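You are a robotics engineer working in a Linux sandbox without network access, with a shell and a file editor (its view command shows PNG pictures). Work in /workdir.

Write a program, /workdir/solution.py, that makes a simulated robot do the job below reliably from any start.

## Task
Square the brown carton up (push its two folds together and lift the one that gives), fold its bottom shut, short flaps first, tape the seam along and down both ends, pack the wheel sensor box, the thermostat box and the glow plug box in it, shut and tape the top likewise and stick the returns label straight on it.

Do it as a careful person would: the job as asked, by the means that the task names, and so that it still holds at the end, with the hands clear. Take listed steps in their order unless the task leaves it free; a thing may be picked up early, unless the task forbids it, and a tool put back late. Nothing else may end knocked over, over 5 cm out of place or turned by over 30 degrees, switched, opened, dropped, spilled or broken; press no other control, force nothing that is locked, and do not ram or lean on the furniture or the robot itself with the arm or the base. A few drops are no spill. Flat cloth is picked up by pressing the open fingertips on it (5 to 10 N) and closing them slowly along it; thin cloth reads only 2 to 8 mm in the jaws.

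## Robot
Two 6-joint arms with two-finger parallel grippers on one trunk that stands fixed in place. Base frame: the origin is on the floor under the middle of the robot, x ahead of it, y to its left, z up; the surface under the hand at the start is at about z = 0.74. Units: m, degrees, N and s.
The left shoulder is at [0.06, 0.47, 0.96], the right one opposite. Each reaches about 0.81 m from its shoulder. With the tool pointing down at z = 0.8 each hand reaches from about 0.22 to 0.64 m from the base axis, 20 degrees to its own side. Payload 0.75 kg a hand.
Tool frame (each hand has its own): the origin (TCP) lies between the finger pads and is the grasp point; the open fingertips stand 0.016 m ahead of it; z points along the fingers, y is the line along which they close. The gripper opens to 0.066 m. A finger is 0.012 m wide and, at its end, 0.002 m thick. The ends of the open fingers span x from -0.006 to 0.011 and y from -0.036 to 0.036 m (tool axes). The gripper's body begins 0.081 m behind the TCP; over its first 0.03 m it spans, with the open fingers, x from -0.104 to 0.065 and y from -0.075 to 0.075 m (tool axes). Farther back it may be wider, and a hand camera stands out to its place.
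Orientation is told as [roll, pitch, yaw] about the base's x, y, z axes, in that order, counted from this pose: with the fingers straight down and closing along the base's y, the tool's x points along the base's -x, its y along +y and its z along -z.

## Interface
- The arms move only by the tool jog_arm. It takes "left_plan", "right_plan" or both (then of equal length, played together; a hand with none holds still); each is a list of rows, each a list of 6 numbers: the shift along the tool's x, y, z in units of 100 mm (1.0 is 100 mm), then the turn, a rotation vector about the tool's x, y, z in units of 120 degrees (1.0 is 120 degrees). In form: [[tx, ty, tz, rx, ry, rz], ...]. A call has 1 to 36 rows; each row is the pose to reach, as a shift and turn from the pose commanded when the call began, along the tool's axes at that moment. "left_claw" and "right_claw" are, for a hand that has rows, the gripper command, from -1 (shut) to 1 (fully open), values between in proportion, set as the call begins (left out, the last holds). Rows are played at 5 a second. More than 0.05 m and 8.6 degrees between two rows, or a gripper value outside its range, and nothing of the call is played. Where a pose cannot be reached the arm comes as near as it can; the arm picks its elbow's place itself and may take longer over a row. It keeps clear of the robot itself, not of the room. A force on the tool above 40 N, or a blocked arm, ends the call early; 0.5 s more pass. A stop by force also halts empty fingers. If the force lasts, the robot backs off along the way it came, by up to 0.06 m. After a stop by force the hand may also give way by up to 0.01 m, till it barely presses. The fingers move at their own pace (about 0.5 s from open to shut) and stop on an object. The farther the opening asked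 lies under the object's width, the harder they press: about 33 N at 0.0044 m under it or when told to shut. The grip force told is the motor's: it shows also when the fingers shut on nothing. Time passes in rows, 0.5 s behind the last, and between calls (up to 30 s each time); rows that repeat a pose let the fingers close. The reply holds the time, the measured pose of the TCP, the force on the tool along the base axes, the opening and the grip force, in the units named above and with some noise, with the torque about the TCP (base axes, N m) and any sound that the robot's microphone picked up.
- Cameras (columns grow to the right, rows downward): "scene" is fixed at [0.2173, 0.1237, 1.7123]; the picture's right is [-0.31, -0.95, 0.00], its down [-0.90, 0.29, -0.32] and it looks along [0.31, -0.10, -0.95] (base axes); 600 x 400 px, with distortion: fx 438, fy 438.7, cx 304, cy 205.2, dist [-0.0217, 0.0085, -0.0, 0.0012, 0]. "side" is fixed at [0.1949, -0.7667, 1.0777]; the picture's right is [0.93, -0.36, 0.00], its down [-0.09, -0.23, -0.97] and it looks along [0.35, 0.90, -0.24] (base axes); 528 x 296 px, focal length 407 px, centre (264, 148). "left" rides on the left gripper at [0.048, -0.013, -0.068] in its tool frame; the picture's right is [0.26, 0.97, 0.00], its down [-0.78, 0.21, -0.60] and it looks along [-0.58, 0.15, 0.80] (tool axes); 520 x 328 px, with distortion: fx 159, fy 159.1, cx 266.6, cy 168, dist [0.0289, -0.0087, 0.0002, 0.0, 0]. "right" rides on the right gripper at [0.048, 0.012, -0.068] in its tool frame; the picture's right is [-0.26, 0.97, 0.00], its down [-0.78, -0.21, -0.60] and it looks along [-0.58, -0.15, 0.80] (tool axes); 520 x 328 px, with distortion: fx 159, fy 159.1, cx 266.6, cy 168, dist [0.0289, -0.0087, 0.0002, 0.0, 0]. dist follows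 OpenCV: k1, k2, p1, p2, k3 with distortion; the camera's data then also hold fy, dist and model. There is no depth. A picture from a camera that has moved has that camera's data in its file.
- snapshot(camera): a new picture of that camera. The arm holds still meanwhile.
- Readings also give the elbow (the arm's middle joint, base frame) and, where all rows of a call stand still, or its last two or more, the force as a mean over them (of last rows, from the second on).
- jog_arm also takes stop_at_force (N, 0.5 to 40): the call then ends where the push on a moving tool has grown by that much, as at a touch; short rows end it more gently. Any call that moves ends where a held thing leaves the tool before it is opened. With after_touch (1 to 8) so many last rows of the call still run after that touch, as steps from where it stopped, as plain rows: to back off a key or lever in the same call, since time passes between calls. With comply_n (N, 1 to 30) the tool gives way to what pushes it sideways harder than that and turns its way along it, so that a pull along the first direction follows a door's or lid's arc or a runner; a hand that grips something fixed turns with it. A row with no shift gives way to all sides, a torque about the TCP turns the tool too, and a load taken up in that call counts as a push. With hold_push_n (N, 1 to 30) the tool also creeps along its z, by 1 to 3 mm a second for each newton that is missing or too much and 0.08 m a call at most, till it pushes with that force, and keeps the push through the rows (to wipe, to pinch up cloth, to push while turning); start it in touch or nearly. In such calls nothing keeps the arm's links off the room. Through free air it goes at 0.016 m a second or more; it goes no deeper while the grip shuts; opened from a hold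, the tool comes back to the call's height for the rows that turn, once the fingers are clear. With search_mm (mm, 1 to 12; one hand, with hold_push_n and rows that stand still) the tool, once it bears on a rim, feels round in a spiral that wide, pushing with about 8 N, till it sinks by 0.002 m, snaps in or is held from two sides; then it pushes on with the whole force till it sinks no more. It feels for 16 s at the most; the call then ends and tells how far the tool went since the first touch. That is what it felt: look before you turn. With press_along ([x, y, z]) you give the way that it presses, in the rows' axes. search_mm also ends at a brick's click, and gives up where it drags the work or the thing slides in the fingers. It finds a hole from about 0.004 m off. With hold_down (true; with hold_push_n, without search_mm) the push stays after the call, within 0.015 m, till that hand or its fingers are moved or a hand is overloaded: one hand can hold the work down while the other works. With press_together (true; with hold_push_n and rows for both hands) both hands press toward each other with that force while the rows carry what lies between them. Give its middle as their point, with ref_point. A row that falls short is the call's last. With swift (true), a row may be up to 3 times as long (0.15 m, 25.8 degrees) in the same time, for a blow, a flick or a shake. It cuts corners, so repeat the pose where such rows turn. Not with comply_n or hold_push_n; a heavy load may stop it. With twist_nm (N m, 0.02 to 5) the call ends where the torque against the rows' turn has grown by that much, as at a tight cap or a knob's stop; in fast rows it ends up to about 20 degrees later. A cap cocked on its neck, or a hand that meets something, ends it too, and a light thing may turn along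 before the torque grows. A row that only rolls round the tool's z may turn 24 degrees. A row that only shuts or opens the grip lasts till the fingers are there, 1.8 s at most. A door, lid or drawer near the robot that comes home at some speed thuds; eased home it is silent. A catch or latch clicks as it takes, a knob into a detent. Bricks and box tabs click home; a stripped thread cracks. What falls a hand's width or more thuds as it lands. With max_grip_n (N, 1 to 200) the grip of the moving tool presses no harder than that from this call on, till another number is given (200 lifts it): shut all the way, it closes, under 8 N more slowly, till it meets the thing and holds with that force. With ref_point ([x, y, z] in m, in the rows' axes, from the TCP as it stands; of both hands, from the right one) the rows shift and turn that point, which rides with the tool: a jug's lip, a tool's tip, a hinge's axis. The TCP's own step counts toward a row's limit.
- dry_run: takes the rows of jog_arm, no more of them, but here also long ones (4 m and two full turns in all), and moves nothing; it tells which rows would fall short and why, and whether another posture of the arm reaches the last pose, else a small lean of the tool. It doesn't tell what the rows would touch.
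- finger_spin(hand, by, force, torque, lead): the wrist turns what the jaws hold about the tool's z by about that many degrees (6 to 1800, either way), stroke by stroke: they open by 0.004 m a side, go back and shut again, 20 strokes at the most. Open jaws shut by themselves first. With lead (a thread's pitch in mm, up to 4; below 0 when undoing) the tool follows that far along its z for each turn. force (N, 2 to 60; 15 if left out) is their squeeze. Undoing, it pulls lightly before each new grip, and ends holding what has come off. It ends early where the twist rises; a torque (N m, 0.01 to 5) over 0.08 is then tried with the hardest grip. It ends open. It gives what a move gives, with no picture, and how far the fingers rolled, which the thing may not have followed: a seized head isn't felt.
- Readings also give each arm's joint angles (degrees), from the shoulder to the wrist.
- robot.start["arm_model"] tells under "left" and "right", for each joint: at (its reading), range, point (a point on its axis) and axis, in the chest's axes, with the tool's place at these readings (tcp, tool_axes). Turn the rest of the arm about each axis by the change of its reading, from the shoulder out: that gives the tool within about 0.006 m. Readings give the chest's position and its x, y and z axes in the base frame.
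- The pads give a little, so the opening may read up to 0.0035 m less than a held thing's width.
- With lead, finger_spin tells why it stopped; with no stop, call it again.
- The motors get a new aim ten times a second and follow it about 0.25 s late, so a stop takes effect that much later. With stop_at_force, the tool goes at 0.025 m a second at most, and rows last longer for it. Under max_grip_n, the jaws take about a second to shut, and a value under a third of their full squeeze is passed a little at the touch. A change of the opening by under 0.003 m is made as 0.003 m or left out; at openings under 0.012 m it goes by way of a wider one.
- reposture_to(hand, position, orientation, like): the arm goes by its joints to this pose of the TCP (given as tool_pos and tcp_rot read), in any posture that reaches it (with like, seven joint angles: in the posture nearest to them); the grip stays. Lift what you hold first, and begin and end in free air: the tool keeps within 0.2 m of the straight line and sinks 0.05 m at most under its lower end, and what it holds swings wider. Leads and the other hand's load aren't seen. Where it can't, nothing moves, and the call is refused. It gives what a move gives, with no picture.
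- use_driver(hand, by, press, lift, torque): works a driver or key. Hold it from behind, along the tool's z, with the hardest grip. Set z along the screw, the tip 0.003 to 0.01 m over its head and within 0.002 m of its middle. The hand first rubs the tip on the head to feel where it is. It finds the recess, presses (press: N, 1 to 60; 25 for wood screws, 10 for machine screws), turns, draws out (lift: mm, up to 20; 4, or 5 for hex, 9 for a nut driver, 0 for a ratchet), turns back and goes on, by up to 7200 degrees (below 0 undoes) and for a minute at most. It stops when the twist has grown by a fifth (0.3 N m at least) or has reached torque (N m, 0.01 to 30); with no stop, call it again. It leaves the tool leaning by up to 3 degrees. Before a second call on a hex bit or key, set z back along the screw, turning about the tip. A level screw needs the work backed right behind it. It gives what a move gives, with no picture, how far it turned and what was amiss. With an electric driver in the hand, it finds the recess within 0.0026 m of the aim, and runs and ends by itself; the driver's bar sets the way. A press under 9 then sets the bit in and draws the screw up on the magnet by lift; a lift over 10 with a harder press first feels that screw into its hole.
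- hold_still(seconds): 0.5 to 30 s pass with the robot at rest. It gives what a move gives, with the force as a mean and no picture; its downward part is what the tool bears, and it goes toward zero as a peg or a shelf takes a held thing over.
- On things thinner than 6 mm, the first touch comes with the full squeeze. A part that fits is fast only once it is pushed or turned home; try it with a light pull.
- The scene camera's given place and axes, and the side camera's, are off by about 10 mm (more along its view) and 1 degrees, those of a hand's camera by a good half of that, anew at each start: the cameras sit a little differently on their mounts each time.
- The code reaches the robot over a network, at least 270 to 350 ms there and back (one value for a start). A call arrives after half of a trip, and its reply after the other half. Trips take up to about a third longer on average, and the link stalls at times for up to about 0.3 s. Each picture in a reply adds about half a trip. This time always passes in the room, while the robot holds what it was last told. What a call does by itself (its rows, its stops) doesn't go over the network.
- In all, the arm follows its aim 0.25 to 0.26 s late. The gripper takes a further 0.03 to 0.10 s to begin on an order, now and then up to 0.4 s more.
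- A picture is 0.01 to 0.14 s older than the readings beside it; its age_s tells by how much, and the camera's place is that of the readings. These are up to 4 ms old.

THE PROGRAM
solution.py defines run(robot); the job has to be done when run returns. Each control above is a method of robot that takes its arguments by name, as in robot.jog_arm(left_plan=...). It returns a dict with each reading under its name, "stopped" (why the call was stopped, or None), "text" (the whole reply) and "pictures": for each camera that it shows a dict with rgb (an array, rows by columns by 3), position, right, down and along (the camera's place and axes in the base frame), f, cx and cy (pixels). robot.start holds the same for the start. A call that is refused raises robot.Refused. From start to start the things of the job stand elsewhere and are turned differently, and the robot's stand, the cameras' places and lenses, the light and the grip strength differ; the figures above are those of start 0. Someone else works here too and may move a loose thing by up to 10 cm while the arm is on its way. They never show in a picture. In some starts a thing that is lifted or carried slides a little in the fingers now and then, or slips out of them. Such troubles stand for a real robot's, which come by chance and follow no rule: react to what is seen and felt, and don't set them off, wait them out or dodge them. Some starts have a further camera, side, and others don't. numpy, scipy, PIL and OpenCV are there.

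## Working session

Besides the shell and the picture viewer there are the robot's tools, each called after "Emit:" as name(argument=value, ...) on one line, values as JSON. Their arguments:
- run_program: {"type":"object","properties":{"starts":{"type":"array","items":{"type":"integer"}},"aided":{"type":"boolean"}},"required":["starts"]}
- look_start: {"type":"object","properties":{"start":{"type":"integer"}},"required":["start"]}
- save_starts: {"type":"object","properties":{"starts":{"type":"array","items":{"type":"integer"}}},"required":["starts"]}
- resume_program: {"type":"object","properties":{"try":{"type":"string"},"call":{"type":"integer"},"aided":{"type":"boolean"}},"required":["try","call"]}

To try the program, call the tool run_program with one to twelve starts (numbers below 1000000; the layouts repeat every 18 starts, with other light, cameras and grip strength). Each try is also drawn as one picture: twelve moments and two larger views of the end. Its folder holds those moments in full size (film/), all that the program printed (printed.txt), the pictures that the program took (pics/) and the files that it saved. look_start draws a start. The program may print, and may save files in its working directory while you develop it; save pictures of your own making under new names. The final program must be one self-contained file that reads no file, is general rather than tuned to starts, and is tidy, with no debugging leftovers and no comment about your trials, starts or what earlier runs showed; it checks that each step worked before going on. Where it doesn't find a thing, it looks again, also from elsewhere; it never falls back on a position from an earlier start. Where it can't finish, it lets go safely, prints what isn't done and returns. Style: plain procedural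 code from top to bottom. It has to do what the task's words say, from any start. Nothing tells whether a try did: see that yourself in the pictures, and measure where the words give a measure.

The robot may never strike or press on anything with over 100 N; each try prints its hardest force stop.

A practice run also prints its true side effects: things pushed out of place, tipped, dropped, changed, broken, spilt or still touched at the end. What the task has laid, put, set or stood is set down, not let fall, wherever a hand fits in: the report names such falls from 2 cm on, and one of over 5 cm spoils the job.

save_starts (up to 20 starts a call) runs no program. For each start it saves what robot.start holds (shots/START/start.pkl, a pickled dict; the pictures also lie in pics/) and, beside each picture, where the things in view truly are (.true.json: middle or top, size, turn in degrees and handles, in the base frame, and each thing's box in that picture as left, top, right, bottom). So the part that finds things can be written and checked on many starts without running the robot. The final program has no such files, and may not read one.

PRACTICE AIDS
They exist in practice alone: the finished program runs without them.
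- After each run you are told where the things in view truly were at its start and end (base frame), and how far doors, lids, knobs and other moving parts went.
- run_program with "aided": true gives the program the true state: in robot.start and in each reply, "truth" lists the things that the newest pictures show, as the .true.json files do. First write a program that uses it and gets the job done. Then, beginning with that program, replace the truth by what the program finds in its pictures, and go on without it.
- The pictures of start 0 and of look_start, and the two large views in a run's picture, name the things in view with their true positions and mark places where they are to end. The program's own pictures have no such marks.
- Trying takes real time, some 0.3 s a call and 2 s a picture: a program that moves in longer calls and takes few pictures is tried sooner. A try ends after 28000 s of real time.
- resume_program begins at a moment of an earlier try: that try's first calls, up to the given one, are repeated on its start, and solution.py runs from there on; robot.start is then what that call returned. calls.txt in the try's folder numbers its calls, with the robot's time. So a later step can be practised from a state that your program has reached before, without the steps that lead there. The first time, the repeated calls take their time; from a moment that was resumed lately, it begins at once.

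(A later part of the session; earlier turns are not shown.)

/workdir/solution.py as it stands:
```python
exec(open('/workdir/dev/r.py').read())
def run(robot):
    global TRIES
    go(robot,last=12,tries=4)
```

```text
truly, parts that move: brown carton left bottom flap turns from 90 (shut) to 0 (open) degrees: 0 at the start, -0.7 to 153.2 on the way, 89.7 at the end; brown carton left wall turns from 90 (shut) to 0 (open) degrees: 2 at the start, 2 to 135 on the way, 87.8 at the end; brown carton back bottom flap turns from 90 (shut) to 0 (open) degrees: 0 at the start, -0.7 to 90.3 on the way, 90 at the end; brown carton front bottom flap turns from 90 (shut) to 0 (open) degrees: 0 at the start, -3 to 90.3 on the way, 90 at the end; brown carton left top flap turns from 90 (shut) to 0 (open) degrees: 0 at the start, -0.8 to 152.7 on the way, 93.1 at the end; brown carton back wall turns from 90 (shut) to 0 (open) degrees: 178 at the start, 45 to 178 on the way, 92.2 at the end; brown carton front top flap turns from 90 (shut) to 0 (open) degrees: 0 at the start, -0.1 to 90.3 on the way, 90.2 at the end; brown carton back top flap turns from 90 (shut) to 0 (open) degrees: 0 at the start, -2.9 to 90.3 on the way, 90.2 at the end
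[477] The carton is packed, taped and labelled.

start 294: the program ran to its end; ended at 1251 s after 483 calls; force stops 0; side effects: none; picture: runs/154_start294/film.png
truly, at the start (base frame, m): brown carton middle [0.431, 0.033, 0.742], turned -82.0 degrees; wheel sensor box middle [0.364, 0.289, 0.758], turned 73.0 degrees; brown carton inside top [0.387, 0.027, 0.828], turned -82.0 degrees; thermostat box middle [0.494, 0.258, 0.76], turned -63.0 degrees; glow plug box middle [0.68, 0.249, 0.754], turned 13.0 degrees; returns label middle [0.43, -0.346, 0.815], turned -77.0 degrees; brown carton back bottom flap middle [0.361, -0.148, 0.752], turned to 0.0 degrees (shut 90.0, open 0.0); brown carton back wall middle [0.454, -0.136, 0.752], turned to 178.0 degrees (shut 90.0, open 0.0); brown carton front bottom flap middle [0.339, 0.02, 0.742], turned to 0.0 degrees (shut 90.0, open 0.0); brown carton left bottom flap middle [0.338, 0.055, 0.749], turned to 0.0 degrees (shut 90.0, open 0.0); brown carton left wall middle [0.427, 0.067, 0.749], turned to 2.0 degrees (shut 90.0, open 0.0); brown carton back top flap middle [0.547, -0.123, 0.752], turned to 0.0 degrees (shut 90.0, open 0.0); brown carton left top flap middle [0.516, 0.08, 0.749], turned to 0.0 degrees (shut 90.0, open 0.0); label feeder middle [0.455, -0.34, 0.777], turned -77.0 degrees; brown carton front top flap middle [0.524, 0.045, 0.742], turned to 0.0 degrees (shut 90.0, open 0.0); carton leaflet middle [0.745, -0.025, 0.873], turned -96.0 degrees
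truly, at the end (base frame, m): brown carton middle [0.5, 0.009, 0.792], turned -51.0 degrees; wheel sensor box middle [0.393, -0.082, 0.765], turned -50.0 degrees; thermostat box middle [0.477, -0.017, 0.765], turned -52.0 degrees; glow plug box middle [0.433, -0.049, 0.761], turned -50.0 degrees; returns label middle [0.43, -0.346, 0.815], turned -77.0 degrees; brown carton right wall middle [0.512, -0.143, 0.792], turned to 88.0 degrees (shut 90.0, open 0.0); brown carton left wall middle [0.357, 0.046, 0.792], turned to 88.0 degrees (shut 90.0, open 0.0); brown carton right top flap middle [0.484, -0.11, 0.839], turned to 89.9 degrees (shut 90.0, open 0.0); brown carton left top flap middle [0.386, 0.013, 0.837], turned to 92.8 degrees (shut 90.0, open 0.0); brown carton back top flap middle [0.403, -0.078, 0.843], turned to 90.2 degrees (shut 90.0, open 0.0); brown carton front top flap middle [0.467, -0.019, 0.843], turned to 90.1 degrees (shut 90.0, open 0.0); brown carton back wall middle [0.369, -0.106, 0.792], turned to 92.0 degrees (shut 90.0, open 0.0); label feeder middle [0.455, -0.34, 0.777], turned -77.0 degrees; carton leaflet middle [0.745, -0.025, 0.873], turned -96.0 degrees; red tape gun middle [0.62, -0.446, 0.769], turned -95.0 degrees
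truly, parts that move: brown carton back bottom flap turns from 90 (shut) to 0 (open) degrees: 0 at the start, -0.6 to 90.3 on the way, 90 at the end; brown carton back wall turns from 90 (shut) to 0 (open) degrees: 178 at the start, 47.3 to 178 on the way, 92 at the end; brown carton front bottom flap turns from 90 (shut) to 0 (open) degrees: 0 at the start, -0.3 to 90.3 on the way, 90 at the end; brown carton left bottom flap turns from 90 (shut) to 0 (open) degrees: 0 at the start, -0.7 to 152.6 on the way, 89.7 at the end; brown carton left wall turns from 90 (shut) to 0 (open) degrees: 2 at the start, 2 to 132.7 on the way, 88 at the end; brown carton back top flap turns from 90 (shut) to 0 (open) degrees: 0 at the start, -3.1 to 90.3 on the way, 90.2 at the end; brown carton left top flap turns from 90 (shut) to 0 (open) degrees: 0 at the start, -0.9 to 152.3 on the way, 92.8 at the end; brown carton front top flap turns from 90 (shut) to 0 (open) degrees: 0 at the start, -1.4 to 90.1 on the way, 90.1 at the end
[274] Trouble while packing the wheel sensor box: stopped in row 4 (left hand): the held thing left the tool; the commanded pose is now 
[483] The carton is packed, taped and labelled.

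start 293: the program ran to its end; ended at 1285 s after 485 calls; force stops 0; side effects: none; picture: runs/154_start293/film.png
truly, at the start (base frame, m): wheel sensor box middle [0.377, 0.348, 0.758], turned -92.0 degrees; brown carton inside top [0.435, 0.065, 0.828], turned -90.0 degrees; thermostat box middle [0.494, 0.237, 0.76], turned -141.0 degrees; glow plug box middle [0.607, 0.357, 0.754], turned -140.0 degrees; returns label middle [0.405, -0.33, 0.815], turned -90.0 degrees; brown carton back bottom flap middle [0.386, -0.105, 0.752], turned to 0.0 degrees (shut 90.0, open 0.0); brown carton left bottom flap middle [0.39, 0.1, 0.749], turned to 0.0 degrees (shut 90.0, open 0.0); brown carton back wall middle [0.48, -0.105, 0.752], turned to 178.0 degrees (shut 90.0, open 0.0); brown carton front bottom flap middle [0.386, 0.065, 0.742], turned to 0.0 degrees (shut 90.0, open 0.0); brown carton left wall middle [0.48, 0.1, 0.749], turned to 2.0 degrees (shut 90.0, open 0.0); label feeder middle [0.431, -0.33, 0.777], turned -90.0 degrees; brown carton back top flap middle [0.574, -0.105, 0.752], turned to 0.0 degrees (shut 90.0, open 0.0); brown carton left top flap middle [0.57, 0.1, 0.749], turned to 0.0 degrees (shut 90.0, open 0.0); brown carton right top flap middle [0.57, -0.14, 0.745], turned to -0.0 degrees (shut 90.0, open 0.0); brown carton front top flap middle [0.574, 0.065, 0.742], turned to 0.0 degrees (shut 90.0, open 0.0)
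truly, at the end (base frame, m): brown carton middle [0.491, 0.003, 0.792], turned -51.0 degrees; returns label middle [0.405, -0.33, 0.815], turned -90.0 degrees; brown carton right wall middle [0.503, -0.149, 0.792], turned to 87.9 degrees (shut 90.0, open 0.0); brown carton right top flap middle [0.474, -0.116, 0.839], turned to 90.2 degrees (shut 90.0, open 0.0); brown carton left wall middle [0.348, 0.039, 0.792], turned to 87.9 degrees (shut 90.0, open 0.0); brown carton left top flap middle [0.377, 0.007, 0.837], turned to 92.2 degrees (shut 90.0, open 0.0); brown carton back top flap middle [0.394, -0.085, 0.843], turned to 90.2 degrees (shut 90.0, open 0.0); brown carton front top flap middle [0.457, -0.025, 0.843], turned to 90.3 degrees (shut 90.0, open 0.0); brown carton back wall middle [0.36, -0.112, 0.792], turned to 92.1 degrees (shut 90.0, open 0.0); label feeder middle [0.431, -0.33, 0.777], turned -90.0 degrees; red tape gun middle [0.629, -0.415, 0.769], turned -98.0 degrees; carton leaflet middle [0.849, -0.04, 0.873], turned -90.0 degrees
truly, parts that move: brown carton back bottom flap turns from 90 (shut) to 0 (open) degrees: 0 at the start, 0 to 90.3 on the way, 90 at the end; brown carton left bottom flap turns from 90 (shut) to 0 (open) degrees: 0 at the start, -1.2 to 153.5 on the way, 89.7 at the end; brown carton back wall turns from 90 (shut) to 0 (open) degrees: 178 at the start, 45.4 to 178 on the way, 92.1 at the end; brown carton front bottom flap turns from 90 (shut) to 0 (open) degrees: 0 at the start, 0 to 90.3 on the way, 90 at the end; brown carton left wall turns from 90 (shut) to 0 (open) degrees: 2 at the start, 2 to 134.6 on the way, 87.9 at the end; brown carton back top flap turns from 90 (shut) to 0 (open) degrees: 0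 at the start, -3.5 to 90.3 on the way, 90.2 at the end; brown carton left top flap turns from 90 (shut) to 0 (open) degrees: 0 at the start, -1.3 to 151.4 on the way, 92.2 at the end; brown carton right top flap turns from 90 (shut) to 0 (open) degrees: -0 at the start, -1.3 to 147 on the way, 90.2 at the end
[276] Trouble while packing the wheel sensor box: the wheel sensor box is not seen where it should be.
[485] The carton is packed, taped and labelled.

start 606: the program ran to its end; ended at 1143 s after 443 calls; force stops 0; side effects: none; picture: runs/154_start606/film.png
truly, at the start (base frame, m): brown carton middle [0.48, 0.065, 0.742], turned -90.0 degrees; wheel sensor box middle [0.428, 0.38, 0.758], turned -163.0 degrees; brown carton inside top [0.435, 0.065, 0.828], turned -90.0 degrees; thermostat box middle [0.455, 0.254, 0.76], turned 81.0 degrees; glow plug box middle [0.575, 0.259, 0.754], turned -76.0 degrees; returns label middle [0.405, -0.33, 0.815], turned -90.0 degrees; brown carton back bottom flap middle [0.386, -0.105, 0.752], turned to 0.0 degrees (shut 90.0, open 0.0); brown carton left bottom flap middle [0.39, 0.1, 0.749], turned to 0.0 degrees (shut 90.0, open 0.0); brown carton left wall middle [0.48, 0.1, 0.749], turned to 2.0 degrees (shut 90.0, open 0.0); brown carton front bottom flap middle [0.386, 0.065, 0.742], turned to 0.0 degrees (shut 90.0, open 0.0); brown carton back wall middle [0.48, -0.105, 0.752], turned to 178.0 degrees (shut 90.0, open 0.0); brown carton left top flap middle [0.57, 0.1, 0.749], turned to 0.0 degrees (shut 90.0, open 0.0); brown carton front top flap middle [0.574, 0.065, 0.742], turned to 0.0 degrees (shut 90.0, open 0.0); label feeder middle [0.431, -0.33, 0.777], turned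 -90.0 degrees; brown carton back top flap middle [0.574, -0.105, 0.752], turned to 0.0 degrees (shut 90.0, open 0.0); brown carton right top flap middle [0.57, -0.14, 0.745], turned to -0.0 degrees (shut 90.0, open 0.0)
truly, at the end (base frame, m): brown carton middle [0.498, 0.006, 0.792], turned -51.0 degrees; wheel sensor box middle [0.391, -0.086, 0.765], turned -52.0 degrees; brown carton inside top [0.43, -0.049, 0.748], turned -51.0 degrees; thermostat box middle [0.476, -0.021, 0.765], turned -50.0 degrees; glow plug box middle [0.431, -0.053, 0.761], turned -52.0 degrees; returns label middle [0.405, -0.33, 0.815], turned -90.0 degrees; brown carton right wall middle [0.509, -0.146, 0.792], turned to 87.9 degrees (shut 90.0, open 0.0); brown carton left wall middle [0.356, 0.043, 0.792], turned to 87.9 degrees (shut 90.0, open 0.0); brown carton right top flap middle [0.481, -0.113, 0.839], turned to 90.0 degrees (shut 90.0, open 0.0); brown carton left top flap middle [0.384, 0.011, 0.839], turned to 90.0 degrees (shut 90.0, open 0.0); brown carton left bottom flap middle [0.384, 0.011, 0.745], turned to 89.7 degrees (shut 90.0, open 0.0); brown carton back top flap middle [0.4, -0.081, 0.843], turned to 90.2 degrees (shut 90.0, open 0.0); brown carton front top flap middle [0.464, -0.022, 0.843], turned to 90.2 degrees (shut 90.0, open 0.0); brown carton back wall middle [0.367, -0.108, 0.792], turned to 92.1 degrees (shut 90.0, open 0.0); brown carton back bottom flap middle [0.4, -0.081, 0.742], turned to 90.0 degrees (shut 90.0, open 0.0); brown carton front bottom flap middle [0.464, -0.022, 0.742], turned to 90.0 degrees (shut 90.0, open 0.0)
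truly, parts that move: brown carton back bottom flap turns from 90 (shut) to 0 (open) degrees: 0 at the start, 0 to 90.3 on the way, 90 at the end; brown carton left bottom flap turns from 90 (shut) to 0 (open) degrees: 0 at the start, -0.7 to 147.9 on the way, 89.7 at the end; brown carton left wall turns from 90 (shut) to 0 (open) degrees: 2 at the start, 2 to 134.6 on the way, 87.9 at the end; brown carton front bottom flap turns from 90 (shut) to 0 (open) degrees: 0 at the start, -0.3 to 90.3 on the way, 90 at the end; brown carton back wall turns from 90 (shut) to 0 (open) degrees: 178 at the start, 45.4 to 178 on the way, 92.1 at the end; brown carton left top flap turns from 90 (shut) to 0 (open) degrees: 0 at the start, -0.7 to 147.6 on the way, 90 at the end; brown carton front top flap turns from 90 (shut) to 0 (open) degrees: 0 at the start, -0.2 to 90.3 on the way, 90.2 at the end; brown carton back top flap turns from 90 (shut) to 0 (open) degrees: 0 at the start, -3 to 90.3 on the way, 90.2 at the end
[443] The carton is packed, taped and labelled.

start 607: the program ran to its end; ended at 1349 s after 511 calls; force stops 0; side effects: none; picture: runs/154_start607/film.png
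truly, at the start (base frame, m): brown carton middle [0.48, 0.065, 0.742], turned -90.0 degrees; wheel sensor box middle [0.371, 0.366, 0.758], turned -170.0 degrees; brown carton inside top [0.435, 0.065, 0.828], turned -90.0 degrees; thermostat box middle [0.494, 0.252, 0.76], turned -161.0 degrees; glow plug box middle [0.635, 0.346, 0.754], turned -85.0 degrees; returns label middle [0.405, -0.33, 0.815], turned -90.0 degrees; brown carton back bottom flap middle [0.386, -0.105, 0.752], turned to 0.0 degrees (shut 90.0, open 0.0); brown carton right bottom flap middle [0.39, -0.14, 0.745], turned to -0.0 degrees (shut 90.0, open 0.0); brown carton front bottom flap middle [0.386, 0.065, 0.742], turned to 0.0 degrees (shut 90.0, open 0.0); brown carton back wall middle [0.48, -0.105, 0.752], turned to 178.0 degrees (shut 90.0, open 0.0); brown carton left bottom flap middle [0.39, 0.1, 0.749], turned to 0.0 degrees (shut 90.0, open 0.0); brown carton left wall middle [0.48, 0.1, 0.749], turned to 2.0 degrees (shut 90.0, open 0.0); brown carton left top flap middle [0.57, 0.1, 0.749], turned to 0.0 degrees (shut 90.0, open 0.0); brown carton back top flap middle [0.574, -0.105, 0.752], turned to 0.0 degrees (shut 90.0, open 0.0); brown carton front top flap middle [0.574, 0.065, 0.742], turned to 0.0 degrees (shut 90.0, open 0.0); label feeder middle [0.431, -0.33, 0.777], turned -90.0 degrees
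truly, at the end (base frame, m): brown carton middle [0.495, -0.002, 0.792], turned -50.0 degrees; wheel sensor box middle [0.387, -0.096, 0.765], turned 129.0 degrees; brown carton inside top [0.429, -0.057, 0.748], turned -50.0 degrees; thermostat box middle [0.47, -0.021, 0.765], turned 130.0 degrees; glow plug box middle [0.429, -0.06, 0.761], turned -50.0 degrees; returns label middle [0.405, -0.33, 0.815], turned -90.0 degrees; brown carton left wall middle [0.353, 0.034, 0.792], turned to 87.8 degrees (shut 90.0, open 0.0); brown carton right wall middle [0.508, -0.154, 0.792], turned to 87.8 degrees (shut 90.0, open 0.0); brown carton right top flap middle [0.479, -0.121, 0.839], turned to 90.0 degrees (shut 90.0, open 0.0); brown carton left top flap middle [0.381, 0.002, 0.838], turned to 92.1 degrees (shut 90.0, open 0.0); brown carton left bottom flap middle [0.381, 0.002, 0.745], turned to 89.7 degrees (shut 90.0, open 0.0); brown carton right bottom flap middle [0.479, -0.121, 0.745], turned to 89.7 degrees (shut 90.0, open 0.0); brown carton back top flap middle [0.399, -0.09, 0.843], turned to 90.2 degrees (shut 90.0, open 0.0); brown carton front top flap middle [0.462, -0.03, 0.843], turned to 90.3 degrees (shut 90.0, open 0.0); brown carton back wall middle [0.366, -0.118, 0.792], turned to 92.2 degrees (shut 90.0, open 0.0); label feeder middle [0.431, -0.33, 0.777], turned -90.0 degrees
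truly, parts that move: brown carton back bottom flap turns from 90 (shut) to 0 (open) degrees: 0 at the start, 0 to 90.3 on the way, 90 at the end; brown carton right bottom flap turns from 90 (shut) to 0 (open) degrees: -0 at the start, -0.7 to 146.3 on the way, 89.7 at the end; brown carton front bottom flap turns from 90 (shut) to 0 (open) degrees: 0 at the start, 0 to 90.3 on the way, 90 at the end; brown carton back wall turns from 90 (shut) to 0 (open) degrees: 178 at the start, 47.2 to 178 on the way, 92.2 at the end; brown carton left bottom flap turns from 90 (shut) to 0 (open) degrees: 0 at the start, -1.3 to 152.9 on the way, 89.7 at the end; brown carton left wall turns from 90 (shut) to 0 (open) degrees: 2 at the start, 2 to 132.8 on the way, 87.8 at the end; brown carton left top flap turns from 90 (shut) to 0 (open) degrees: 0 at the start, -0.3 to 151.3 on the way, 92.1 at the end; brown carton back top flap turns from 90 (shut) to 0 (open) degrees: 0 at the start, -3.5 to 90.3 on the way, 90.2 at the end
[511] The carton is packed, taped and labelled.

start 608: the program ran to its end; ended at 1284 s after 485 calls; force stops 0; side effects: none; picture: runs/154_start608/film.png
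truly, at the start (base frame, m): wheel sensor box middle [0.401, 0.359, 0.758], turned -11.0 degrees; brown carton inside top [0.427, 0.053, 0.828], turned -95.0 degrees; thermostat box middle [0.42, 0.247, 0.76], turned 171.0 degrees; glow plug box middle [0.532, 0.361, 0.754], turned -124.0 degrees; returns label middle [0.415, -0.321, 0.815], turned -92.0 degrees; brown carton back bottom flap middle [0.362, -0.112, 0.752], turned to 0.0 degrees (shut 90.0, open 0.0); brown carton right bottom flap middle [0.362, -0.147, 0.745], turned to -0.0 degrees (shut 90.0, open 0.0); brown carton back wall middle [0.455, -0.12, 0.752], turned to 178.0 degrees (shut 90.0, open 0.0); brown carton front bottom flap middle [0.378, 0.058, 0.742], turned to 0.0 degrees (shut 90.0, open 0.0); brown carton left bottom flap middle [0.385, 0.092, 0.749], turned to 0.0 degrees (shut 90.0, open 0.0); brown carton back top flap middle [0.549, -0.129, 0.752], turned to 0.0 degrees (shut 90.0, open 0.0); label feeder middle [0.441, -0.322, 0.777], turned -92.0 degrees; brown carton left wall middle [0.475, 0.084, 0.749], turned to 2.0 degrees (shut 90.0, open 0.0); brown carton front top flap middle [0.565, 0.04, 0.742], turned to 0.0 degrees (shut 90.0, open 0.0); brown carton left top flap middle [0.564, 0.075, 0.749], turned to 0.0 degrees (shut 90.0, open 0.0)
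truly, at the end (base frame, m): wheel sensor box middle [0.394, -0.086, 0.765], turned -51.0 degrees; brown carton inside top [0.434, -0.052, 0.748], turned -52.0 degrees; thermostat box middle [0.473, -0.018, 0.765], turned 131.0 degrees; glow plug box middle [0.434, -0.057, 0.761], turned 128.0 degrees; returns label middle [0.415, -0.321, 0.815], turned -92.0 degrees; brown carton right wall middle [0.511, -0.149, 0.792], turned to 88.0 degrees (shut 90.0, open 0.0); brown carton right top flap middle [0.484, -0.116, 0.839], turned to 90.0 degrees (shut 90.0, open 0.0); brown carton left wall middle [0.36, 0.041, 0.792], turned to 88.0 degrees (shut 90.0, open 0.0); brown carton left top flap middle [0.388, 0.009, 0.837], turned to 93.3 degrees (shut 90.0, open 0.0); brown carton right bottom flap middle [0.484, -0.116, 0.745], turned to 89.7 degrees (shut 90.0, open 0.0); brown carton left bottom flap middle [0.388, 0.008, 0.745], turned to 89.7 degrees (shut 90.0, open 0.0); brown carton back top flap middle [0.403, -0.083, 0.843], turned to 90.2 degrees (shut 90.0, open 0.0); brown carton front top flap middle [0.468, -0.025, 0.843], turned to 90.2 degrees (shut 90.0, open 0.0); brown carton back wall middle [0.369, -0.11, 0.792], turned to 92.0 degrees (shut 90.0, open 0.0); label feeder middle [0.441, -0.322, 0.777], turned -92.0 degrees; brown carton back bottom flap middle [0.403, -0.083, 0.742], turned to 90.0 degrees (shut 90.0, open 0.0)
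truly, parts that move: brown carton back bottom flap turns from 90 (shut) to 0 (open) degrees: 0 at the start, 0 to 90.3 on the way, 90 at the end; brown carton right bottom flap turns from 90 (shut) to 0 (open) degrees: -0 at the start, -0.9 to 146.9 on the way, 89.7 at the end; brown carton back wall turns from 90 (shut) to 0 (open) degrees: 178 at the start, 45 to 178 on the way, 92 at the end; brown carton front bottom flap turns from 90 (shut) to 0 (open) degrees: 0 at the start, -1.3 to 90.3 on the way, 90 at the end; brown carton left bottom flap turns from 90 (shut) to 0 (open) degrees: 0 at the start, -0.8 to 153 on the way, 89.7 at the end; brown carton back top flap turns from 90 (shut) to 0 (open) degrees: 0 at the start, -2.7 to 90.3 on the way, 90.2 at the end; brown carton left wall turns from 90 (shut) to 0 (open) degrees: 2 at the start, 2 to 135 on the way, 88 at the end; brown carton front top flap turns from 90 (shut) to 0 (open) degrees: 0 at the start, -0.3 to 90.3 on the way, 90.2 at the end
[485] The carton is packed, taped and labelled.

start 609: the program ran to its end; ended at 1214 s after 471 calls; force stops 0; side effects: none; picture: runs/154_start609/film.png
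truly, at the start (base frame, m): wheel sensor box middle [0.404, 0.362, 0.758], turned 173.0 degrees; brown carton inside top [0.435, 0.065, 0.828], turned -90.0 degrees; thermostat box middle [0.462, 0.237, 0.76], turned 87.0 degrees; glow plug box middle [0.627, 0.277, 0.754], turned -83.0 degrees; returns label middle [0.405, -0.33, 0.815], turned -90.0 degrees; brown carton left bottom flap middle [0.39, 0.1, 0.749], turned to 0.0 degrees (shut 90.0, open 0.0); brown carton front bottom flap middle [0.386, 0.065, 0.742], turned to 0.0 degrees (shut 90.0, open 0.0); brown carton left wall middle [0.48, 0.1, 0.749], turned to 2.0 degrees (shut 90.0, open 0.0); brown carton back bottom flap middle [0.386, -0.105, 0.752], turned to 0.0 degrees (shut 90.0, open 0.0); brown carton right bottom flap middle [0.39, -0.14, 0.745], turned to -0.0 degrees (shut 90.0, open 0.0); brown carton left top flap middle [0.57, 0.1, 0.749], turned to 0.0 degrees (shut 90.0, open 0.0); brown carton front top flap middle [0.574, 0.065, 0.742], turned to 0.0 degrees (shut 90.0, open 0.0); brown carton back wall middle [0.48, -0.105, 0.752], turned to 178.0 degrees (shut 90.0, open 0.0); brown carton back top flap middle [0.574, -0.105, 0.752], turned to 0.0 degrees (shut 90.0, open 0.0); label feeder middle [0.431, -0.33, 0.777], turned -90.0 degrees
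truly, at the end (base frame, m): brown carton middle [0.49, 0.003, 0.792], turned -50.0 degrees; returns label middle [0.405, -0.33, 0.815], turned -90.0 degrees; brown carton right wall middle [0.504, -0.148, 0.792], turned to 88.0 degrees (shut 90.0, open 0.0); brown carton left wall middle [0.347, 0.038, 0.792], turned to 88.0 degrees (shut 90.0, open 0.0); brown carton right top flap middle [0.475, -0.116, 0.839], turned to 90.0 degrees (shut 90.0, open 0.0); brown carton left top flap middle [0.376, 0.006, 0.837], turned to 92.9 degrees (shut 90.0, open 0.0); brown carton back top flap middle [0.394, -0.086, 0.843], turned to 90.2 degrees (shut 90.0, open 0.0); brown carton front top flap middle [0.457, -0.025, 0.843], turned to 90.2 degrees (shut 90.0, open 0.0); brown carton back wall middle [0.361, -0.114, 0.792], turned to 92.0 degrees (shut 90.0, open 0.0); label feeder middle [0.431, -0.33, 0.777], turned -90.0 degrees; red tape gun middle [0.627, -0.418, 0.769], turned -98.0 degrees; carton leaflet middle [0.849, -0.04, 0.873], turned -90.0 degrees
truly, parts that move: brown carton left bottom flap turns from 90 (shut) to 0 (open) degrees: 0 at the start, -1 to 152.2 on the way, 89.7 at the end; brown carton front bottom flap turns from 90 (shut) to 0 (open) degrees: 0 at the start, -0.4 to 90.3 on the way, 90 at the end; brown carton left wall turns from 90 (shut) to 0 (open) degrees: 2 at the start, 2 to 135 on the way, 88 at the end; brown carton back bottom flap turns from 90 (shut) to 0 (open) degrees: 0 at the start, 0 to 90.3 on the way, 90 at the end; brown carton right bottom flap turns from 90 (shut) to 0 (open) degrees: -0 at the start, -1 to 146.3 on the way, 89.7 at the end; brown carton left top flap turns from 90 (shut) to 0 (open) degrees: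 0 at the start, -0.3 to 152.5 on the way, 92.9 at the end; brown carton front top flap turns from 90 (shut) to 0 (open) degrees: 0 at the start, -0.9 to 90.3 on the way, 90.2 at the end; brown carton back wall turns from 90 (shut) to 0 (open) degrees: 178 at the start, 45.1 to 178 on the way, 92 at the end
[320] Trouble while packing the thermostat box: stopped in row 4 (left hand): the held thing left the tool; the commanded pose is now th
[471] The carton is packed, taped and labelled.

start 610: the program ran to its end; ended at 1116 s after 435 calls; force stops 0; side effects: none; picture: runs/154_start610/film.png
truly, at the start (base frame, m): wheel sensor box middle [0.377, 0.229, 0.758], turned 0.0 degrees; brown carton inside top [0.435, 0.065, 0.828], turned -90.0 degrees; thermostat box middle [0.437, 0.324, 0.76], turned -152.0 degrees; glow plug box middle [0.59, 0.281, 0.754], turned -174.0 degrees; returns label middle [0.405, -0.33, 0.815], turned -90.0 degrees; brown carton left bottom flap middle [0.39, 0.1, 0.749], turned to 0.0 degrees (shut 90.0, open 0.0); brown carton left wall middle [0.48, 0.1, 0.749], turned to 2.0 degrees (shut 90.0, open 0.0); brown carton front bottom flap middle [0.386, 0.065, 0.742], turned to 0.0 degrees (shut 90.0, open 0.0); brown carton back bottom flap middle [0.386, -0.105, 0.752], turned to 0.0 degrees (shut 90.0, open 0.0); brown carton left top flap middle [0.57, 0.1, 0.749], turned to 0.0 degrees (shut 90.0, open 0.0); brown carton right bottom flap middle [0.39, -0.14, 0.745], turned to -0.0 degrees (shut 90.0, open 0.0); brown carton front top flap middle [0.574, 0.065, 0.742], turned to 0.0 degrees (shut 90.0, open 0.0); brown carton back wall middle [0.48, -0.105, 0.752], turned to 178.0 degrees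 (shut 90.0, open 0.0); label feeder middle [0.431, -0.33, 0.777], turned -90.0 degrees; brown carton back top flap middle [0.574, -0.105, 0.752], turned to 0.0 degrees (shut 90.0, open 0.0); brown carton right top flap middle [0.57, -0.14, 0.745], turned to -0.0 degrees (shut 90.0, open 0.0)
truly, at the end (base frame, m): brown carton middle [0.499, 0.009, 0.792], turned -52.0 degrees; wheel sensor box middle [0.389, -0.082, 0.765], turned -52.0 degrees; brown carton inside top [0.43, -0.044, 0.748], turned -52.0 degrees; thermostat box middle [0.47, -0.009, 0.765], turned 129.0 degrees; glow plug box middle [0.429, -0.047, 0.761], turned 128.0 degrees; returns label middle [0.405, -0.33, 0.815], turned -90.0 degrees; brown carton right wall middle [0.507, -0.143, 0.792], turned to 87.8 degrees (shut 90.0, open 0.0); brown carton right top flap middle [0.48, -0.109, 0.839], turned to 90.0 degrees (shut 90.0, open 0.0); brown carton left wall middle [0.357, 0.049, 0.792], turned to 87.8 degrees (shut 90.0, open 0.0); brown carton left top flap middle [0.385, 0.016, 0.837], turned to 92.9 degrees (shut 90.0, open 0.0); brown carton right bottom flap middle [0.48, -0.109, 0.745], turned to 89.7 degrees (shut 90.0, open 0.0); brown carton left bottom flap middle [0.385, 0.016, 0.745], turned to 89.7 degrees (shut 90.0, open 0.0); brown carton back top flap middle [0.4, -0.076, 0.843], turned to 90.2 degrees (shut 90.0, open 0.0); brown carton front top flap middle [0.465, -0.017, 0.843], turned to 90.2 degrees (shut 90.0, open 0.0); brown carton back wall middle [0.366, -0.103, 0.792], turned to 92.2 degrees (shut 90.0, open 0.0); brown carton back bottom flap middle [0.4, -0.076, 0.742], turned to 90.0 degrees (shut 90.0, open 0.0)
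truly, parts that move: brown carton left bottom flap turns from 90 (shut) to 0 (open) degrees: 0 at the start, -1.6 to 152.8 on the way, 89.7 at the end; brown carton left wall turns from 90 (shut) to 0 (open) degrees: 2 at the start, 2 to 135 on the way, 87.8 at the end; brown carton front bottom flap turns from 90 (shut) to 0 (open) degrees: 0 at the start, -2 to 90.4 on the way, 90 at the end; brown carton back bottom flap turns from 90 (shut) to 0 (open) degrees: 0 at the start, -0.8 to 90.4 on the way, 90 at the end; brown carton left top flap turns from 90 (shut) to 0 (open) degrees: 0 at the start, -0.2 to 152.5 on the way, 92.9 at the end; brown carton right bottom flap turns from 90 (shut) to 0 (open) degrees: -0 at the start, -0.7 to 146.5 on the way, 89.7 at the end; brown carton front top flap turns from 90 (shut) to 0 (open) degrees: 0 at the start, -3.9 to 90.3 on the way, 90.2 at the end; brown carton back wall turns from 90 (shut) to 0 (open) degrees: 178 at the start, 45 to 178 on the way, 92.2 at the end
[435] The carton is packed, taped and labelled.
```

```bash
cd /workdir; cp dev/solution_140.py solution.py; for d in runs/154_*; do echo -n "${d: -3} "; grep -E "\] press (90|-90)" $d/log.txt | sed -E "s/\[[0-9]+\] press //; s/\{'skew': (-?[0-9]+)(, 'aside': ([0-9.]+))?\}/k\1/; s/ True//; s/^-90 \(([-0-9]+),.*/R \1/; s/^90/L/" | tr '\n' '|'; echo; done
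```

```text
293 R -4|L (-1,137,-44) (0,-4,29) k5 g=27 tq=-12.1|R 1|L (8,137,-34) (4,-3,28) k5 g=28 tq=-12.6|
294 R -3|L (9,137,-50) (4,-3,30) k5 g=21 tq=-11.5|R 2|L (0,137,-46) (2,-2,31) k5 g=21 tq=-12.5|
303 R -1|L (9,138,-51) (6,-0,32) k5 g=25 tq=-11.6|R 15|L (8,137,-33) (4,-3,28) k5 g=25 tq=-12.5|
518 R -1|L (6,136,-39) (-1,-1,25) k5 g=31 tq=-11.6|R 3|L (-6,135,-47) (2,0,30) k5 g=31 tq=-12.4|
520 R -0|L (7,138,-42) (1,-1,27) k5 g=31 tq=-11.8|R 1|L (6,137,-34) (2,-1,27) k5 g=31 tq=-12.5|
606 R -1|L (7,137,-45) (2,-1,29) k5 g=33 tq=-12.1|R 10|L (3,137,-41) (3,-1,29) k5 g=33 tq=-12.6|
607 R -6|L (2,136,-50) (1,-2,30) k5 g=22 tq=-11.9|R 5|L (14,138,-36) (5,-4,29) k5 g=22 tq=-12.3|
608 R -0|L (1,136,-43) (-1,-1,27) k5 g=33 tq=-11.8|R -3|L (1,137,-41) (2,-1,29) k5 g=34 tq=-12.5|
609 R 2|L (-15,138,-53) (-1,-2,31) k5 g=33 tq=-11.7|R 3|L (5,137,-37) (5,-1,29) k5 g=32 tq=-12.4|
610 R -1|L (5,138,-41) (3,-1,28) k5 g=33 tq=-11.7|R 4|L (8,138,-38) (7,-2,29) k7 g=32 tq=-12.5|
```

```bash
cd /workdir && ls && cat dev/build.sh && wc -l src/*.py solution.py && grep -n "aside" src/*.py && diff <(cat dev/solution_140.py) solution.py && echo same
```

```text
__pycache__
dev
old
pics
runs
shots
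solution.py
src
start0
v
#!/bin/bash
# concatenate src into solution.py
cd /workdir; python3 - <<'PY'
import glob
open('solution.py','w').write('\n\n\n'.join(open(f).read().strip('\n') for f in sorted(glob.glob('src/*.py')))+'\n')
PY
python3 -m py_compile solution.py && wc -l solution.py
    92 src/0_geometry.py
    96 src/1_things.py
   423 src/2_arm.py
   234 src/3_sight.py
   169 src/4_find.py
   260 src/5_carton.py
   292 src/6_seal.py
   305 src/7_pack.py
    98 src/8_job.py
  1983 solution.py
  3952 total
src/3_sight.py:123:    aside = unit(np.cross(rays, along))
src/3_sight.py:124:    aside *= np.sign((aside * out).sum(axis=1, keepdims=True)) * norm(rays, axis=1, keepdims=True) / view.focal[0]
src/3_sight.py:128:        behind = (ray_enters(position, rays + aside, block) - 1) * norm(rays, axis=1)
src/3_sight.py:134:    normals *= np.sign((normals * (project(view, points + aside) - pixels)).sum(axis=1, keepdims=True))
src/6_seal.py:153:def roller_pose(y, z, facing, pitch, gap=0.0, force=0.0, pry=0.0, skew=0.0, aside=0.0):
src/6_seal.py:159:    aside aims beyond the seam, as the roller shifts toward the robot when it comes to lie flat.
src/6_seal.py:166:    spot = compose(level_frame(things["carton"].state), (vec(aside, y, LID + z), spin(Z, skew)))
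src/6_seal.py:196:        pose = roller_pose(WALL, -0.019, 90, 30, 0.004, skew=skew, aside=0.008)
src/6_seal.py:200:    guide_roller((WALL, 0, 80, 60, 0.003), (WALL, -0.012, 90, 30, 0.004), skew=least, aside=0.008)
src/6_seal.py:201:    for high, pitch, more, aside in ((-0.019, 30, 0, 0.008), (-0.026, 27, 4, 0.024), (-0.033, 24, 8, 0.004)):
src/6_seal.py:202:        guide, pry = partial(guide_roller, skew=least + more, aside=aside), first + more
src/7_pack.py:253:    def lay(height, aside=0.0):
src/7_pack.py:254:        pose = vec(-0.042 - aside, -min(height, 0.04)**2 / 0.22, LID + height), spin(Z, -89.3)
same
```

```bash
cd /workdir && cat src/6_seal.py
```

```text
# ---------------------------------------------------------------- folding and taping

GUN_GRIP = vec(0.182, 0.033, 0.007), spin(Z, 180)
# How far the roller runs down each end wall: on the top, not onto the bottom's strip, where the tape would tear.
TAIL = 0.047


def at_carton(spot, axes, x=0.0):
    """The tool pose with the fingertips at a spot, all in the carton's level axes."""
    return compose(level_frame(things["carton"].state), tip_at(spot, axes, x))


def fingertips(hand):
    """Where a hand's fingertips are, in the carton's level axes."""
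    position, axes = compose(inverse(level_frame(things["carton"].state)), actual(hand))
    return position + axes @ vec(0.006, 0, 0.016)


def beside_flap(hinge, angle, radius, gap):
    """A spot outside a flap that is folded in by an angle."""
    out = unit(hinge * [1, 1, 0])
    return hinge + (Z * cos(angle) - out * sin(angle)) * radius + (out * cos(angle) + Z * sin(angle)) * gap


def fold_short_flaps():
    """Fold both short flaps far in and hold them there, so that they spring back only to level."""
    def push(hand, angle, gap=0.002):
        spot = beside_flap(vec(0, END * SIDE[hand], SHORT_HINGE), angle, np.interp(angle, (90, 135), (0.06, 0.04)), gap)
        axes = pointing(-90 if hand == "left" else 60, np.interp(angle, (0, 90, 150), (55, 60, 75)))
        return at_carton(spot + X * 0.015 * (hand == "right"), axes, np.interp(angle, (30, 60), (-0.006, 0.006)))

    def plan():
        return {hand: [push(hand, 0, 0.03)] + [push(hand, angle) for angle in range(0, 161, 5)] for hand in SIDE}

    seek("carton")
    to_work()
    move(approach("carton", plan, 0, BOXES))
    call("hold_still", seconds=12)
    move({hand: [push(hand, angle) for angle in range(150, 49, -10)] + [push(hand, 40, 0.06)] for hand in SIDE}, free=True)
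    state, flaps = things["carton"].state, upper_flaps()[:2]
    state[flaps] = 93
    scan_flaps(look("carton", SIDE), flaps)
    if state[flaps].min() < 84:
        raise Trouble("a short flap springs up again")


def fold_long_flaps():
    """Fold both long flaps shut, the nearer one ahead, so that the open left hand ends up holding down both."""
    def push(hand, angle, gap=0.0):
        gap += np.interp(angle, (0, 90), (0.002, -0.003))
        if hand == "left":
            spot = beside_flap(vec(FLANK, 0, LONG_HINGE), angle, 0.063, gap) + vec(-0.024, 0.07, 0)
            return at_carton(spot - X * np.interp(angle, (40, 80), (0, slide)), pointing(-90, 50), 0.006)
        spot = beside_flap(vec(-FLANK, 0, LONG_HINGE), np.interp(angle, (0, 20, 55), (0, 20, 90)),
                           np.interp(angle, (30, 55), (0.063, 0.04)), gap + 0.004)
        return at_carton(spot + Y * 0.07, pointing(0, 45))

    def plan():
        return {hand: [shifted(push(hand, 0, 0.02), Z * 0.05), push(hand, 0, 0.02)]
                + [push(hand, angle) for angle in range(0, 91, 5)] for hand in SIDE}

    state = things["carton"].state
    # An empty carton slides a little before its unbroken creases give.
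    slide = 0.012 if state[PITCH] == 180 and state[upper_flaps()[2:]].max() < 20 else 0
    set_jaws(["left"], 0.048)
    set_jaws(["right"], 0)
    move(approach("carton", plan, None))
    state[upper_flaps()] = 90
    move({"left": push("left", 90, -0.007)}, step=0.004)
    move({"right": [push("right", 90, 0.02), push("right", 20, 0.05)]}, step=0.01, free=True)
    look("carton", SIDE)
    across, _, height = fingertips("left")
    if abs(across) > 0.02 or height > LID + 0.009:
        raise Trouble("the long flaps do not lie shut under the left hand")


def raising_path(gun, lean=0):
    """Postures that grip the lying gun and tip it up on its roller, the wrist bending in the arm's own plane."""
    start, axes = compose(gun, GUN_GRIP)
    across = unit(np.cross(Z, start - shoulder("right")))
    foot = (vec(0, 0, 0.029) - GUN_GRIP[0]) @ GUN_GRIP[1]
    way = []
    for angle in np.linspace(lean, 74, 13):
        turned = spin(across, -angle) @ axes @ spin(Z, min(35, 0.65 * angle))
        position = gun[0] + Z * (0.011 * sin(angle) - 0.029) - turned @ foot
        way.append((position - across * (across @ (position - start)), turned))
    way += [shifted(way[-1], Z * height) for height in (0.01, 0.02, 0.04, 0.06, 0.08, 0.1)]
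    return postures_along("right", way, posture_near("right", way[0], vec(0, 30, 70, 0, 80, 0)))


def gun_way(gun, lean=0):
    """The way down to the lying gun's handle, with the hand leaning toward the robot."""
    position, axes = compose(gun, GUN_GRIP)
    axes = spin(gun[1][:, 0], -lean) @ axes
    return [(position - axes[:, 2] * 0.05, axes), (position, axes)]


def take_gun():
    def plan():
        return {"right": roomiest("right", [gun_way(place("gun"), lean) for lean in range(0, 41, 8)], 0.05, ["gun"])}

    way = approach("gun", plan, 0.05)["right"]
    move({"right": way}, step=0.008)
    path = raising_path(place("gun"), norm(turn_between(way[1][1], gun_way(place("gun"))[1][1])))
    grip(["right"], 200, 0.017, 0.034)
    hold("right", "gun", 3)
    set_pose(things["gun"].state, inverse(GUN_GRIP))
    swing("right", path[:13])
    arm["right"].weight = 5
    swing("right", path[13:])
    settle("right")


def put_gun_back():
    """Lay the gun where it lay, or as near to there as the upright hand reaches."""
    homes = [shifted(things["gun"].home, -X * nearer) for nearer in np.arange(0, 0.15, 0.005)]
    home = max(homes, key=lambda home: room("right", gun_way(home), 0.05) > 0)
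    path = raising_path(home)
    travel("right", path[-1])
    swing("right", path[:11:-1])
    arm["right"].weight = 3
    swing("right", path[11::-1])
    unhold("gun")
    set_pose(things["gun"].state, home)
    things["gun"].home = None
    set_jaws(["right"], 0.045)
    move({"right": meant("right", Z * 0.06)}, free=True)
    look("gun", ["right"])


def find_gun():
    """Find the gun anew. If it has slipped from the hand near its place, tip it flat and drag it back by its hub."""
    def guesses(turns):
        return [on_bench("gun", [*state[:3], *tilt, state[YAW] + turn]) for tilt in ((180, 0), (90, 7), (0, 0)) for turn in turns]

    def stroke():
        here, there = (position + axes @ HUB for position, axes in (place("gun"), home))
        if state[PITCH]:
            return here + Z * ROLL, place("gun")[1][:, 2] * 0.07, 0
        return here + Z * 0.026, there - here, wrap(heading(home[1][:, 0]) - state[YAW])

    state, home = things["gun"].state, things["gun"].home
    seek("gun", home and guesses(range(0, 360, 60)))
    for _ in range(5 if home else 0):
        _, shift, turn = stroke()
        if norm(shift) < 0.02 and abs(turn) < 22:
            things["gun"].home = None
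        elif norm(shift) < 0.15:
            drag("gun", "right", 0.01 if state[PITCH] else 0.05, stroke)
            look("gun", ["right"], guesses([0]))


def roller_pose(y, z, facing, pitch, gap=0.0, force=0.0, pry=0.0, skew=0.0, aside=0.0):
    """The tool pose that has the gun's roller at a gap from, or pressing on, a spot along the seam or under it.

    facing is the way that the carton faces there, pitch that of the handle, both about the axis across the seam.
    To press on an end wall, the hand twists further by pry, as the handle first levers the jaws apart,
    and the gun is turned about the vertical by skew, which keeps its side plate off the wall.
    aside aims beyond the seam, as the roller shifts toward the robot when it comes to lie flat.
    """
    normal, handle = vec(0, sin(facing), cos(facing)), vec(0, cos(pitch), sin(pitch))
    roller = normal * (ROLLER + gap + 0.023 * abs(sin(skew)))
    position, axes = compose((roller, np.c_[handle, np.cross(X, handle), X]), inverse(pose_of(things["gun"].state)))
    give = normal * force * vec(0, 0.0014, 0.001)
    twist = np.cross(roller - position, normal * force) * 5 + X * pry * normal[1]
    spot = compose(level_frame(things["carton"].state), (vec(aside, y, LID + z), spin(Z, skew)))
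    return compose(spot, (position - give, spin(-twist) @ axes))


def guide_roller(*stops, free=False, **aim):
    move({"right": [roller_pose(*stop, **aim) for stop in stops]}, step=0.006, turn=2.5, free=free)


def start_tape():
    """Press the tape's end on the right wall, harder if need be, till it unwinds. Give the twist that this took."""
    first = np.interp(link.now["right_finger_force"], (22, 33, 43), (17, 8, 4))
    for more in (0, 4, 8):
        guide = partial(guide_roller, skew=-more)
        look_in_hand("gun", ("scene", "left"))
        guide((-WALL, -0.02, -90, 95, 0.02), (-WALL, -TAIL - 0.004, -90, 95, 0.015), (-WALL, -TAIL, -90, 95, 0.009), free=True)
        link.heard = ""
        guide(*[(-WALL, z, -90, 95, 0, 5, first + more) for z in (-TAIL, 0.03 - TAIL)])
        if "rip" in link.heard:
            return first + more
        guide((-WALL, 0.03 - TAIL, -90, 95, 0.02), free=True)
    raise Trouble("the tape does not take hold")


def end_tape(first):
    """Roll the tape down the left wall, harder if need be, and tip the gun till its blade cuts it.

    The gun is skewed at least so far that the stretched arm can lift it again. The twist comes on as the roller
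    sinks, since it lifts the roller toward the edge where the carton gives way.
    """
    def bearable(skew):
        pose = roller_pose(WALL, -0.019, 90, 30, 0.004, skew=skew, aside=0.008)
        return abs(gravity("right", posture_near("right", pose, arm["right"].q))[1]) < 12.7

    low, least = -TAIL - 0.006 * (things["carton"].state[PITCH] == 180), next(filter(bearable, range(5, 12)), 12)
    guide_roller((WALL, 0, 80, 60, 0.003), (WALL, -0.012, 90, 30, 0.004), skew=least, aside=0.008)
    for high, pitch, more, aside in ((-0.019, 30, 0, 0.008), (-0.026, 27, 4, 0.024), (-0.033, 24, 8, 0.004)):
        guide, pry = partial(guide_roller, skew=least + more, aside=aside), first + more
        guide((WALL, high, 90, pitch, 0.004), free=True)
        link.heard = ""
        with suppress(Bump):
            guide((WALL, high, 90, pitch, -0.005), *[(WALL, z, 90, pitch, 0, 6, pry) for z in (high - 0.007, low)])
            guide((WALL, low, 90, 34, 0, 5, pry))
        if "rip" in link.heard:
            break
        guide((WALL, low, 90, 30, 0.004), (WALL, high, 90, 30, 0.004))
    for pitch in (43, 50, 57, 64, 71):
        if not link.heard.endswith("snap"):
            with suppress(Bump):
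                guide((WALL, low, 90, pitch, 0, 5, pry))
    guide((WALL, low, 90, 60, 0.022), (WALL, 0.04, 90, 63, 0.022), (-0.02, 0.05, 90, 75), free=True)


def draw_tape():
    """Roll tape up the right end, along the seam and down the left end, and cut it there."""
    def steadying_pose(height):
        return at_carton(vec(0.07, 0.06, LID + height), pointing(-152, 48), 0.006)

    begin_way("right", [roller_pose(-WALL, 0.03, -90, 95, 0.03), roller_pose(-WALL, -TAIL, -90, 95, 0.015)])
    look("carton", ["left"])
    pry = start_tape()
    guide_roller((-WALL, 0, -90, 95, 0, 5, pry), (-WALL, 0.004, -80, 92, 0.003), free=True)
    look_in_hand("gun", ("scene", "left"))
    guide_roller((-WALL, 0.003, -75, 92, 0.003), (-WALL, 0, -40, 88, 0.005), (0.012 - WALL, 0, 0, 85, 0.004),
                 (0.014 - WALL, 0, 0, 85, 0, 15), (-0.03, 0, 0, 80, 0, 15))
    move({"left": meant("left", Z * 0.03)}, free=True)
    move({"left": steadying_pose(0.02)}, jaws=0)
    move({"left": steadying_pose(-0.012)}, step=0.005)
    guide_roller((WALL, 0, 0, 78, 0, 15))
    guide_roller((WALL, 0, 45, 75), (WALL, 0, 60, 70, 0.004), free=True)
    look_in_hand("gun", ["scene"])
    end_tape(max(pry - 4.5, 2))
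    move({"left": meant("left", Z * 0.04)}, free=True)


def tape_share(views, start, end, facing):
    """The share of a line on the carton, given in its level axes, that is redder than the card to its sides."""
    middle, axes = level_frame(things["carton"].state)
    spots = np.linspace(start, end, 20)[:, None] + np.outer([-0.014, -0.01, 0.01, 0.014, -0.039, -0.035, 0.035, 0.039], X)
    points, taped = middle + spots @ axes.T, np.zeros(len(spots), bool)
    for view in views:
        lab = sample(view.lab, project(view, points))
        redness, uncovered = lab[..., 1] / (lab[..., 0] + 16), lab[..., 2] > 6
        card = redness[:, 4:][uncovered[:, 4:]]
        if card.size > 10 and (eye(view)[0] - points[0, 0]) @ axes @ facing > 0.02:
            taped |= (redness * uncovered)[:, :4].mean(axis=1) > np.median(card) + 0.15
    return taped.mean()


def seam_share(views):
    return tape_share(views, (0, 0.01 - WALL, LID), (0, WALL - 0.01, LID), Z)


def well_taped():
    """Look whether tape lies all along the seam and down both ends."""
    for hand, side in SIDE.items():
        ways = [[at_carton(vec(0, 0.155 * side, 0.05), spin(Y, -lean) @ pointing(-90 * side, dip))]
                for lean, dip in product((0, 10, 20, 30), (80, 65, 95))]
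        begin_way(hand, roomiest(hand, ways, 0.066, ()), 0.066, ())
    views = look("carton", SIDE)
    ends = [tape_share(views, (0, s * WALL, LID - 0.008), (0, s * WALL, LID - 0.035), s * Y) for s in (1, -1)]
    return min(seam_share(views), *ends) >= 0.9


def seal():
    """Shut the long flaps of the carton's upper end and tape them."""
    state, flaps = things["carton"].state, upper_flaps()[2:]
    if job.failures:
        clear_away()
        find_gun()
        guesses = np.tile(state, (3, 1))
        guesses[:, flaps] = [0], [52], [90]
        seek("carton", list(guesses))
        views = [snapshot("scene")]
        if seam_share(views) > 0.3:
            state[flaps] = 90
            if not things["gun"].home and well_taped():
                return
        else:
            state[flaps] = 40
            scan_flaps(views, flaps)
        to_work()
    fold_long_flaps()
    take_gun()
    draw_tape()
    put_gun_back()
    if not well_taped():
        raise Trouble("the tape does not lie all along the seam and down both ends")
```

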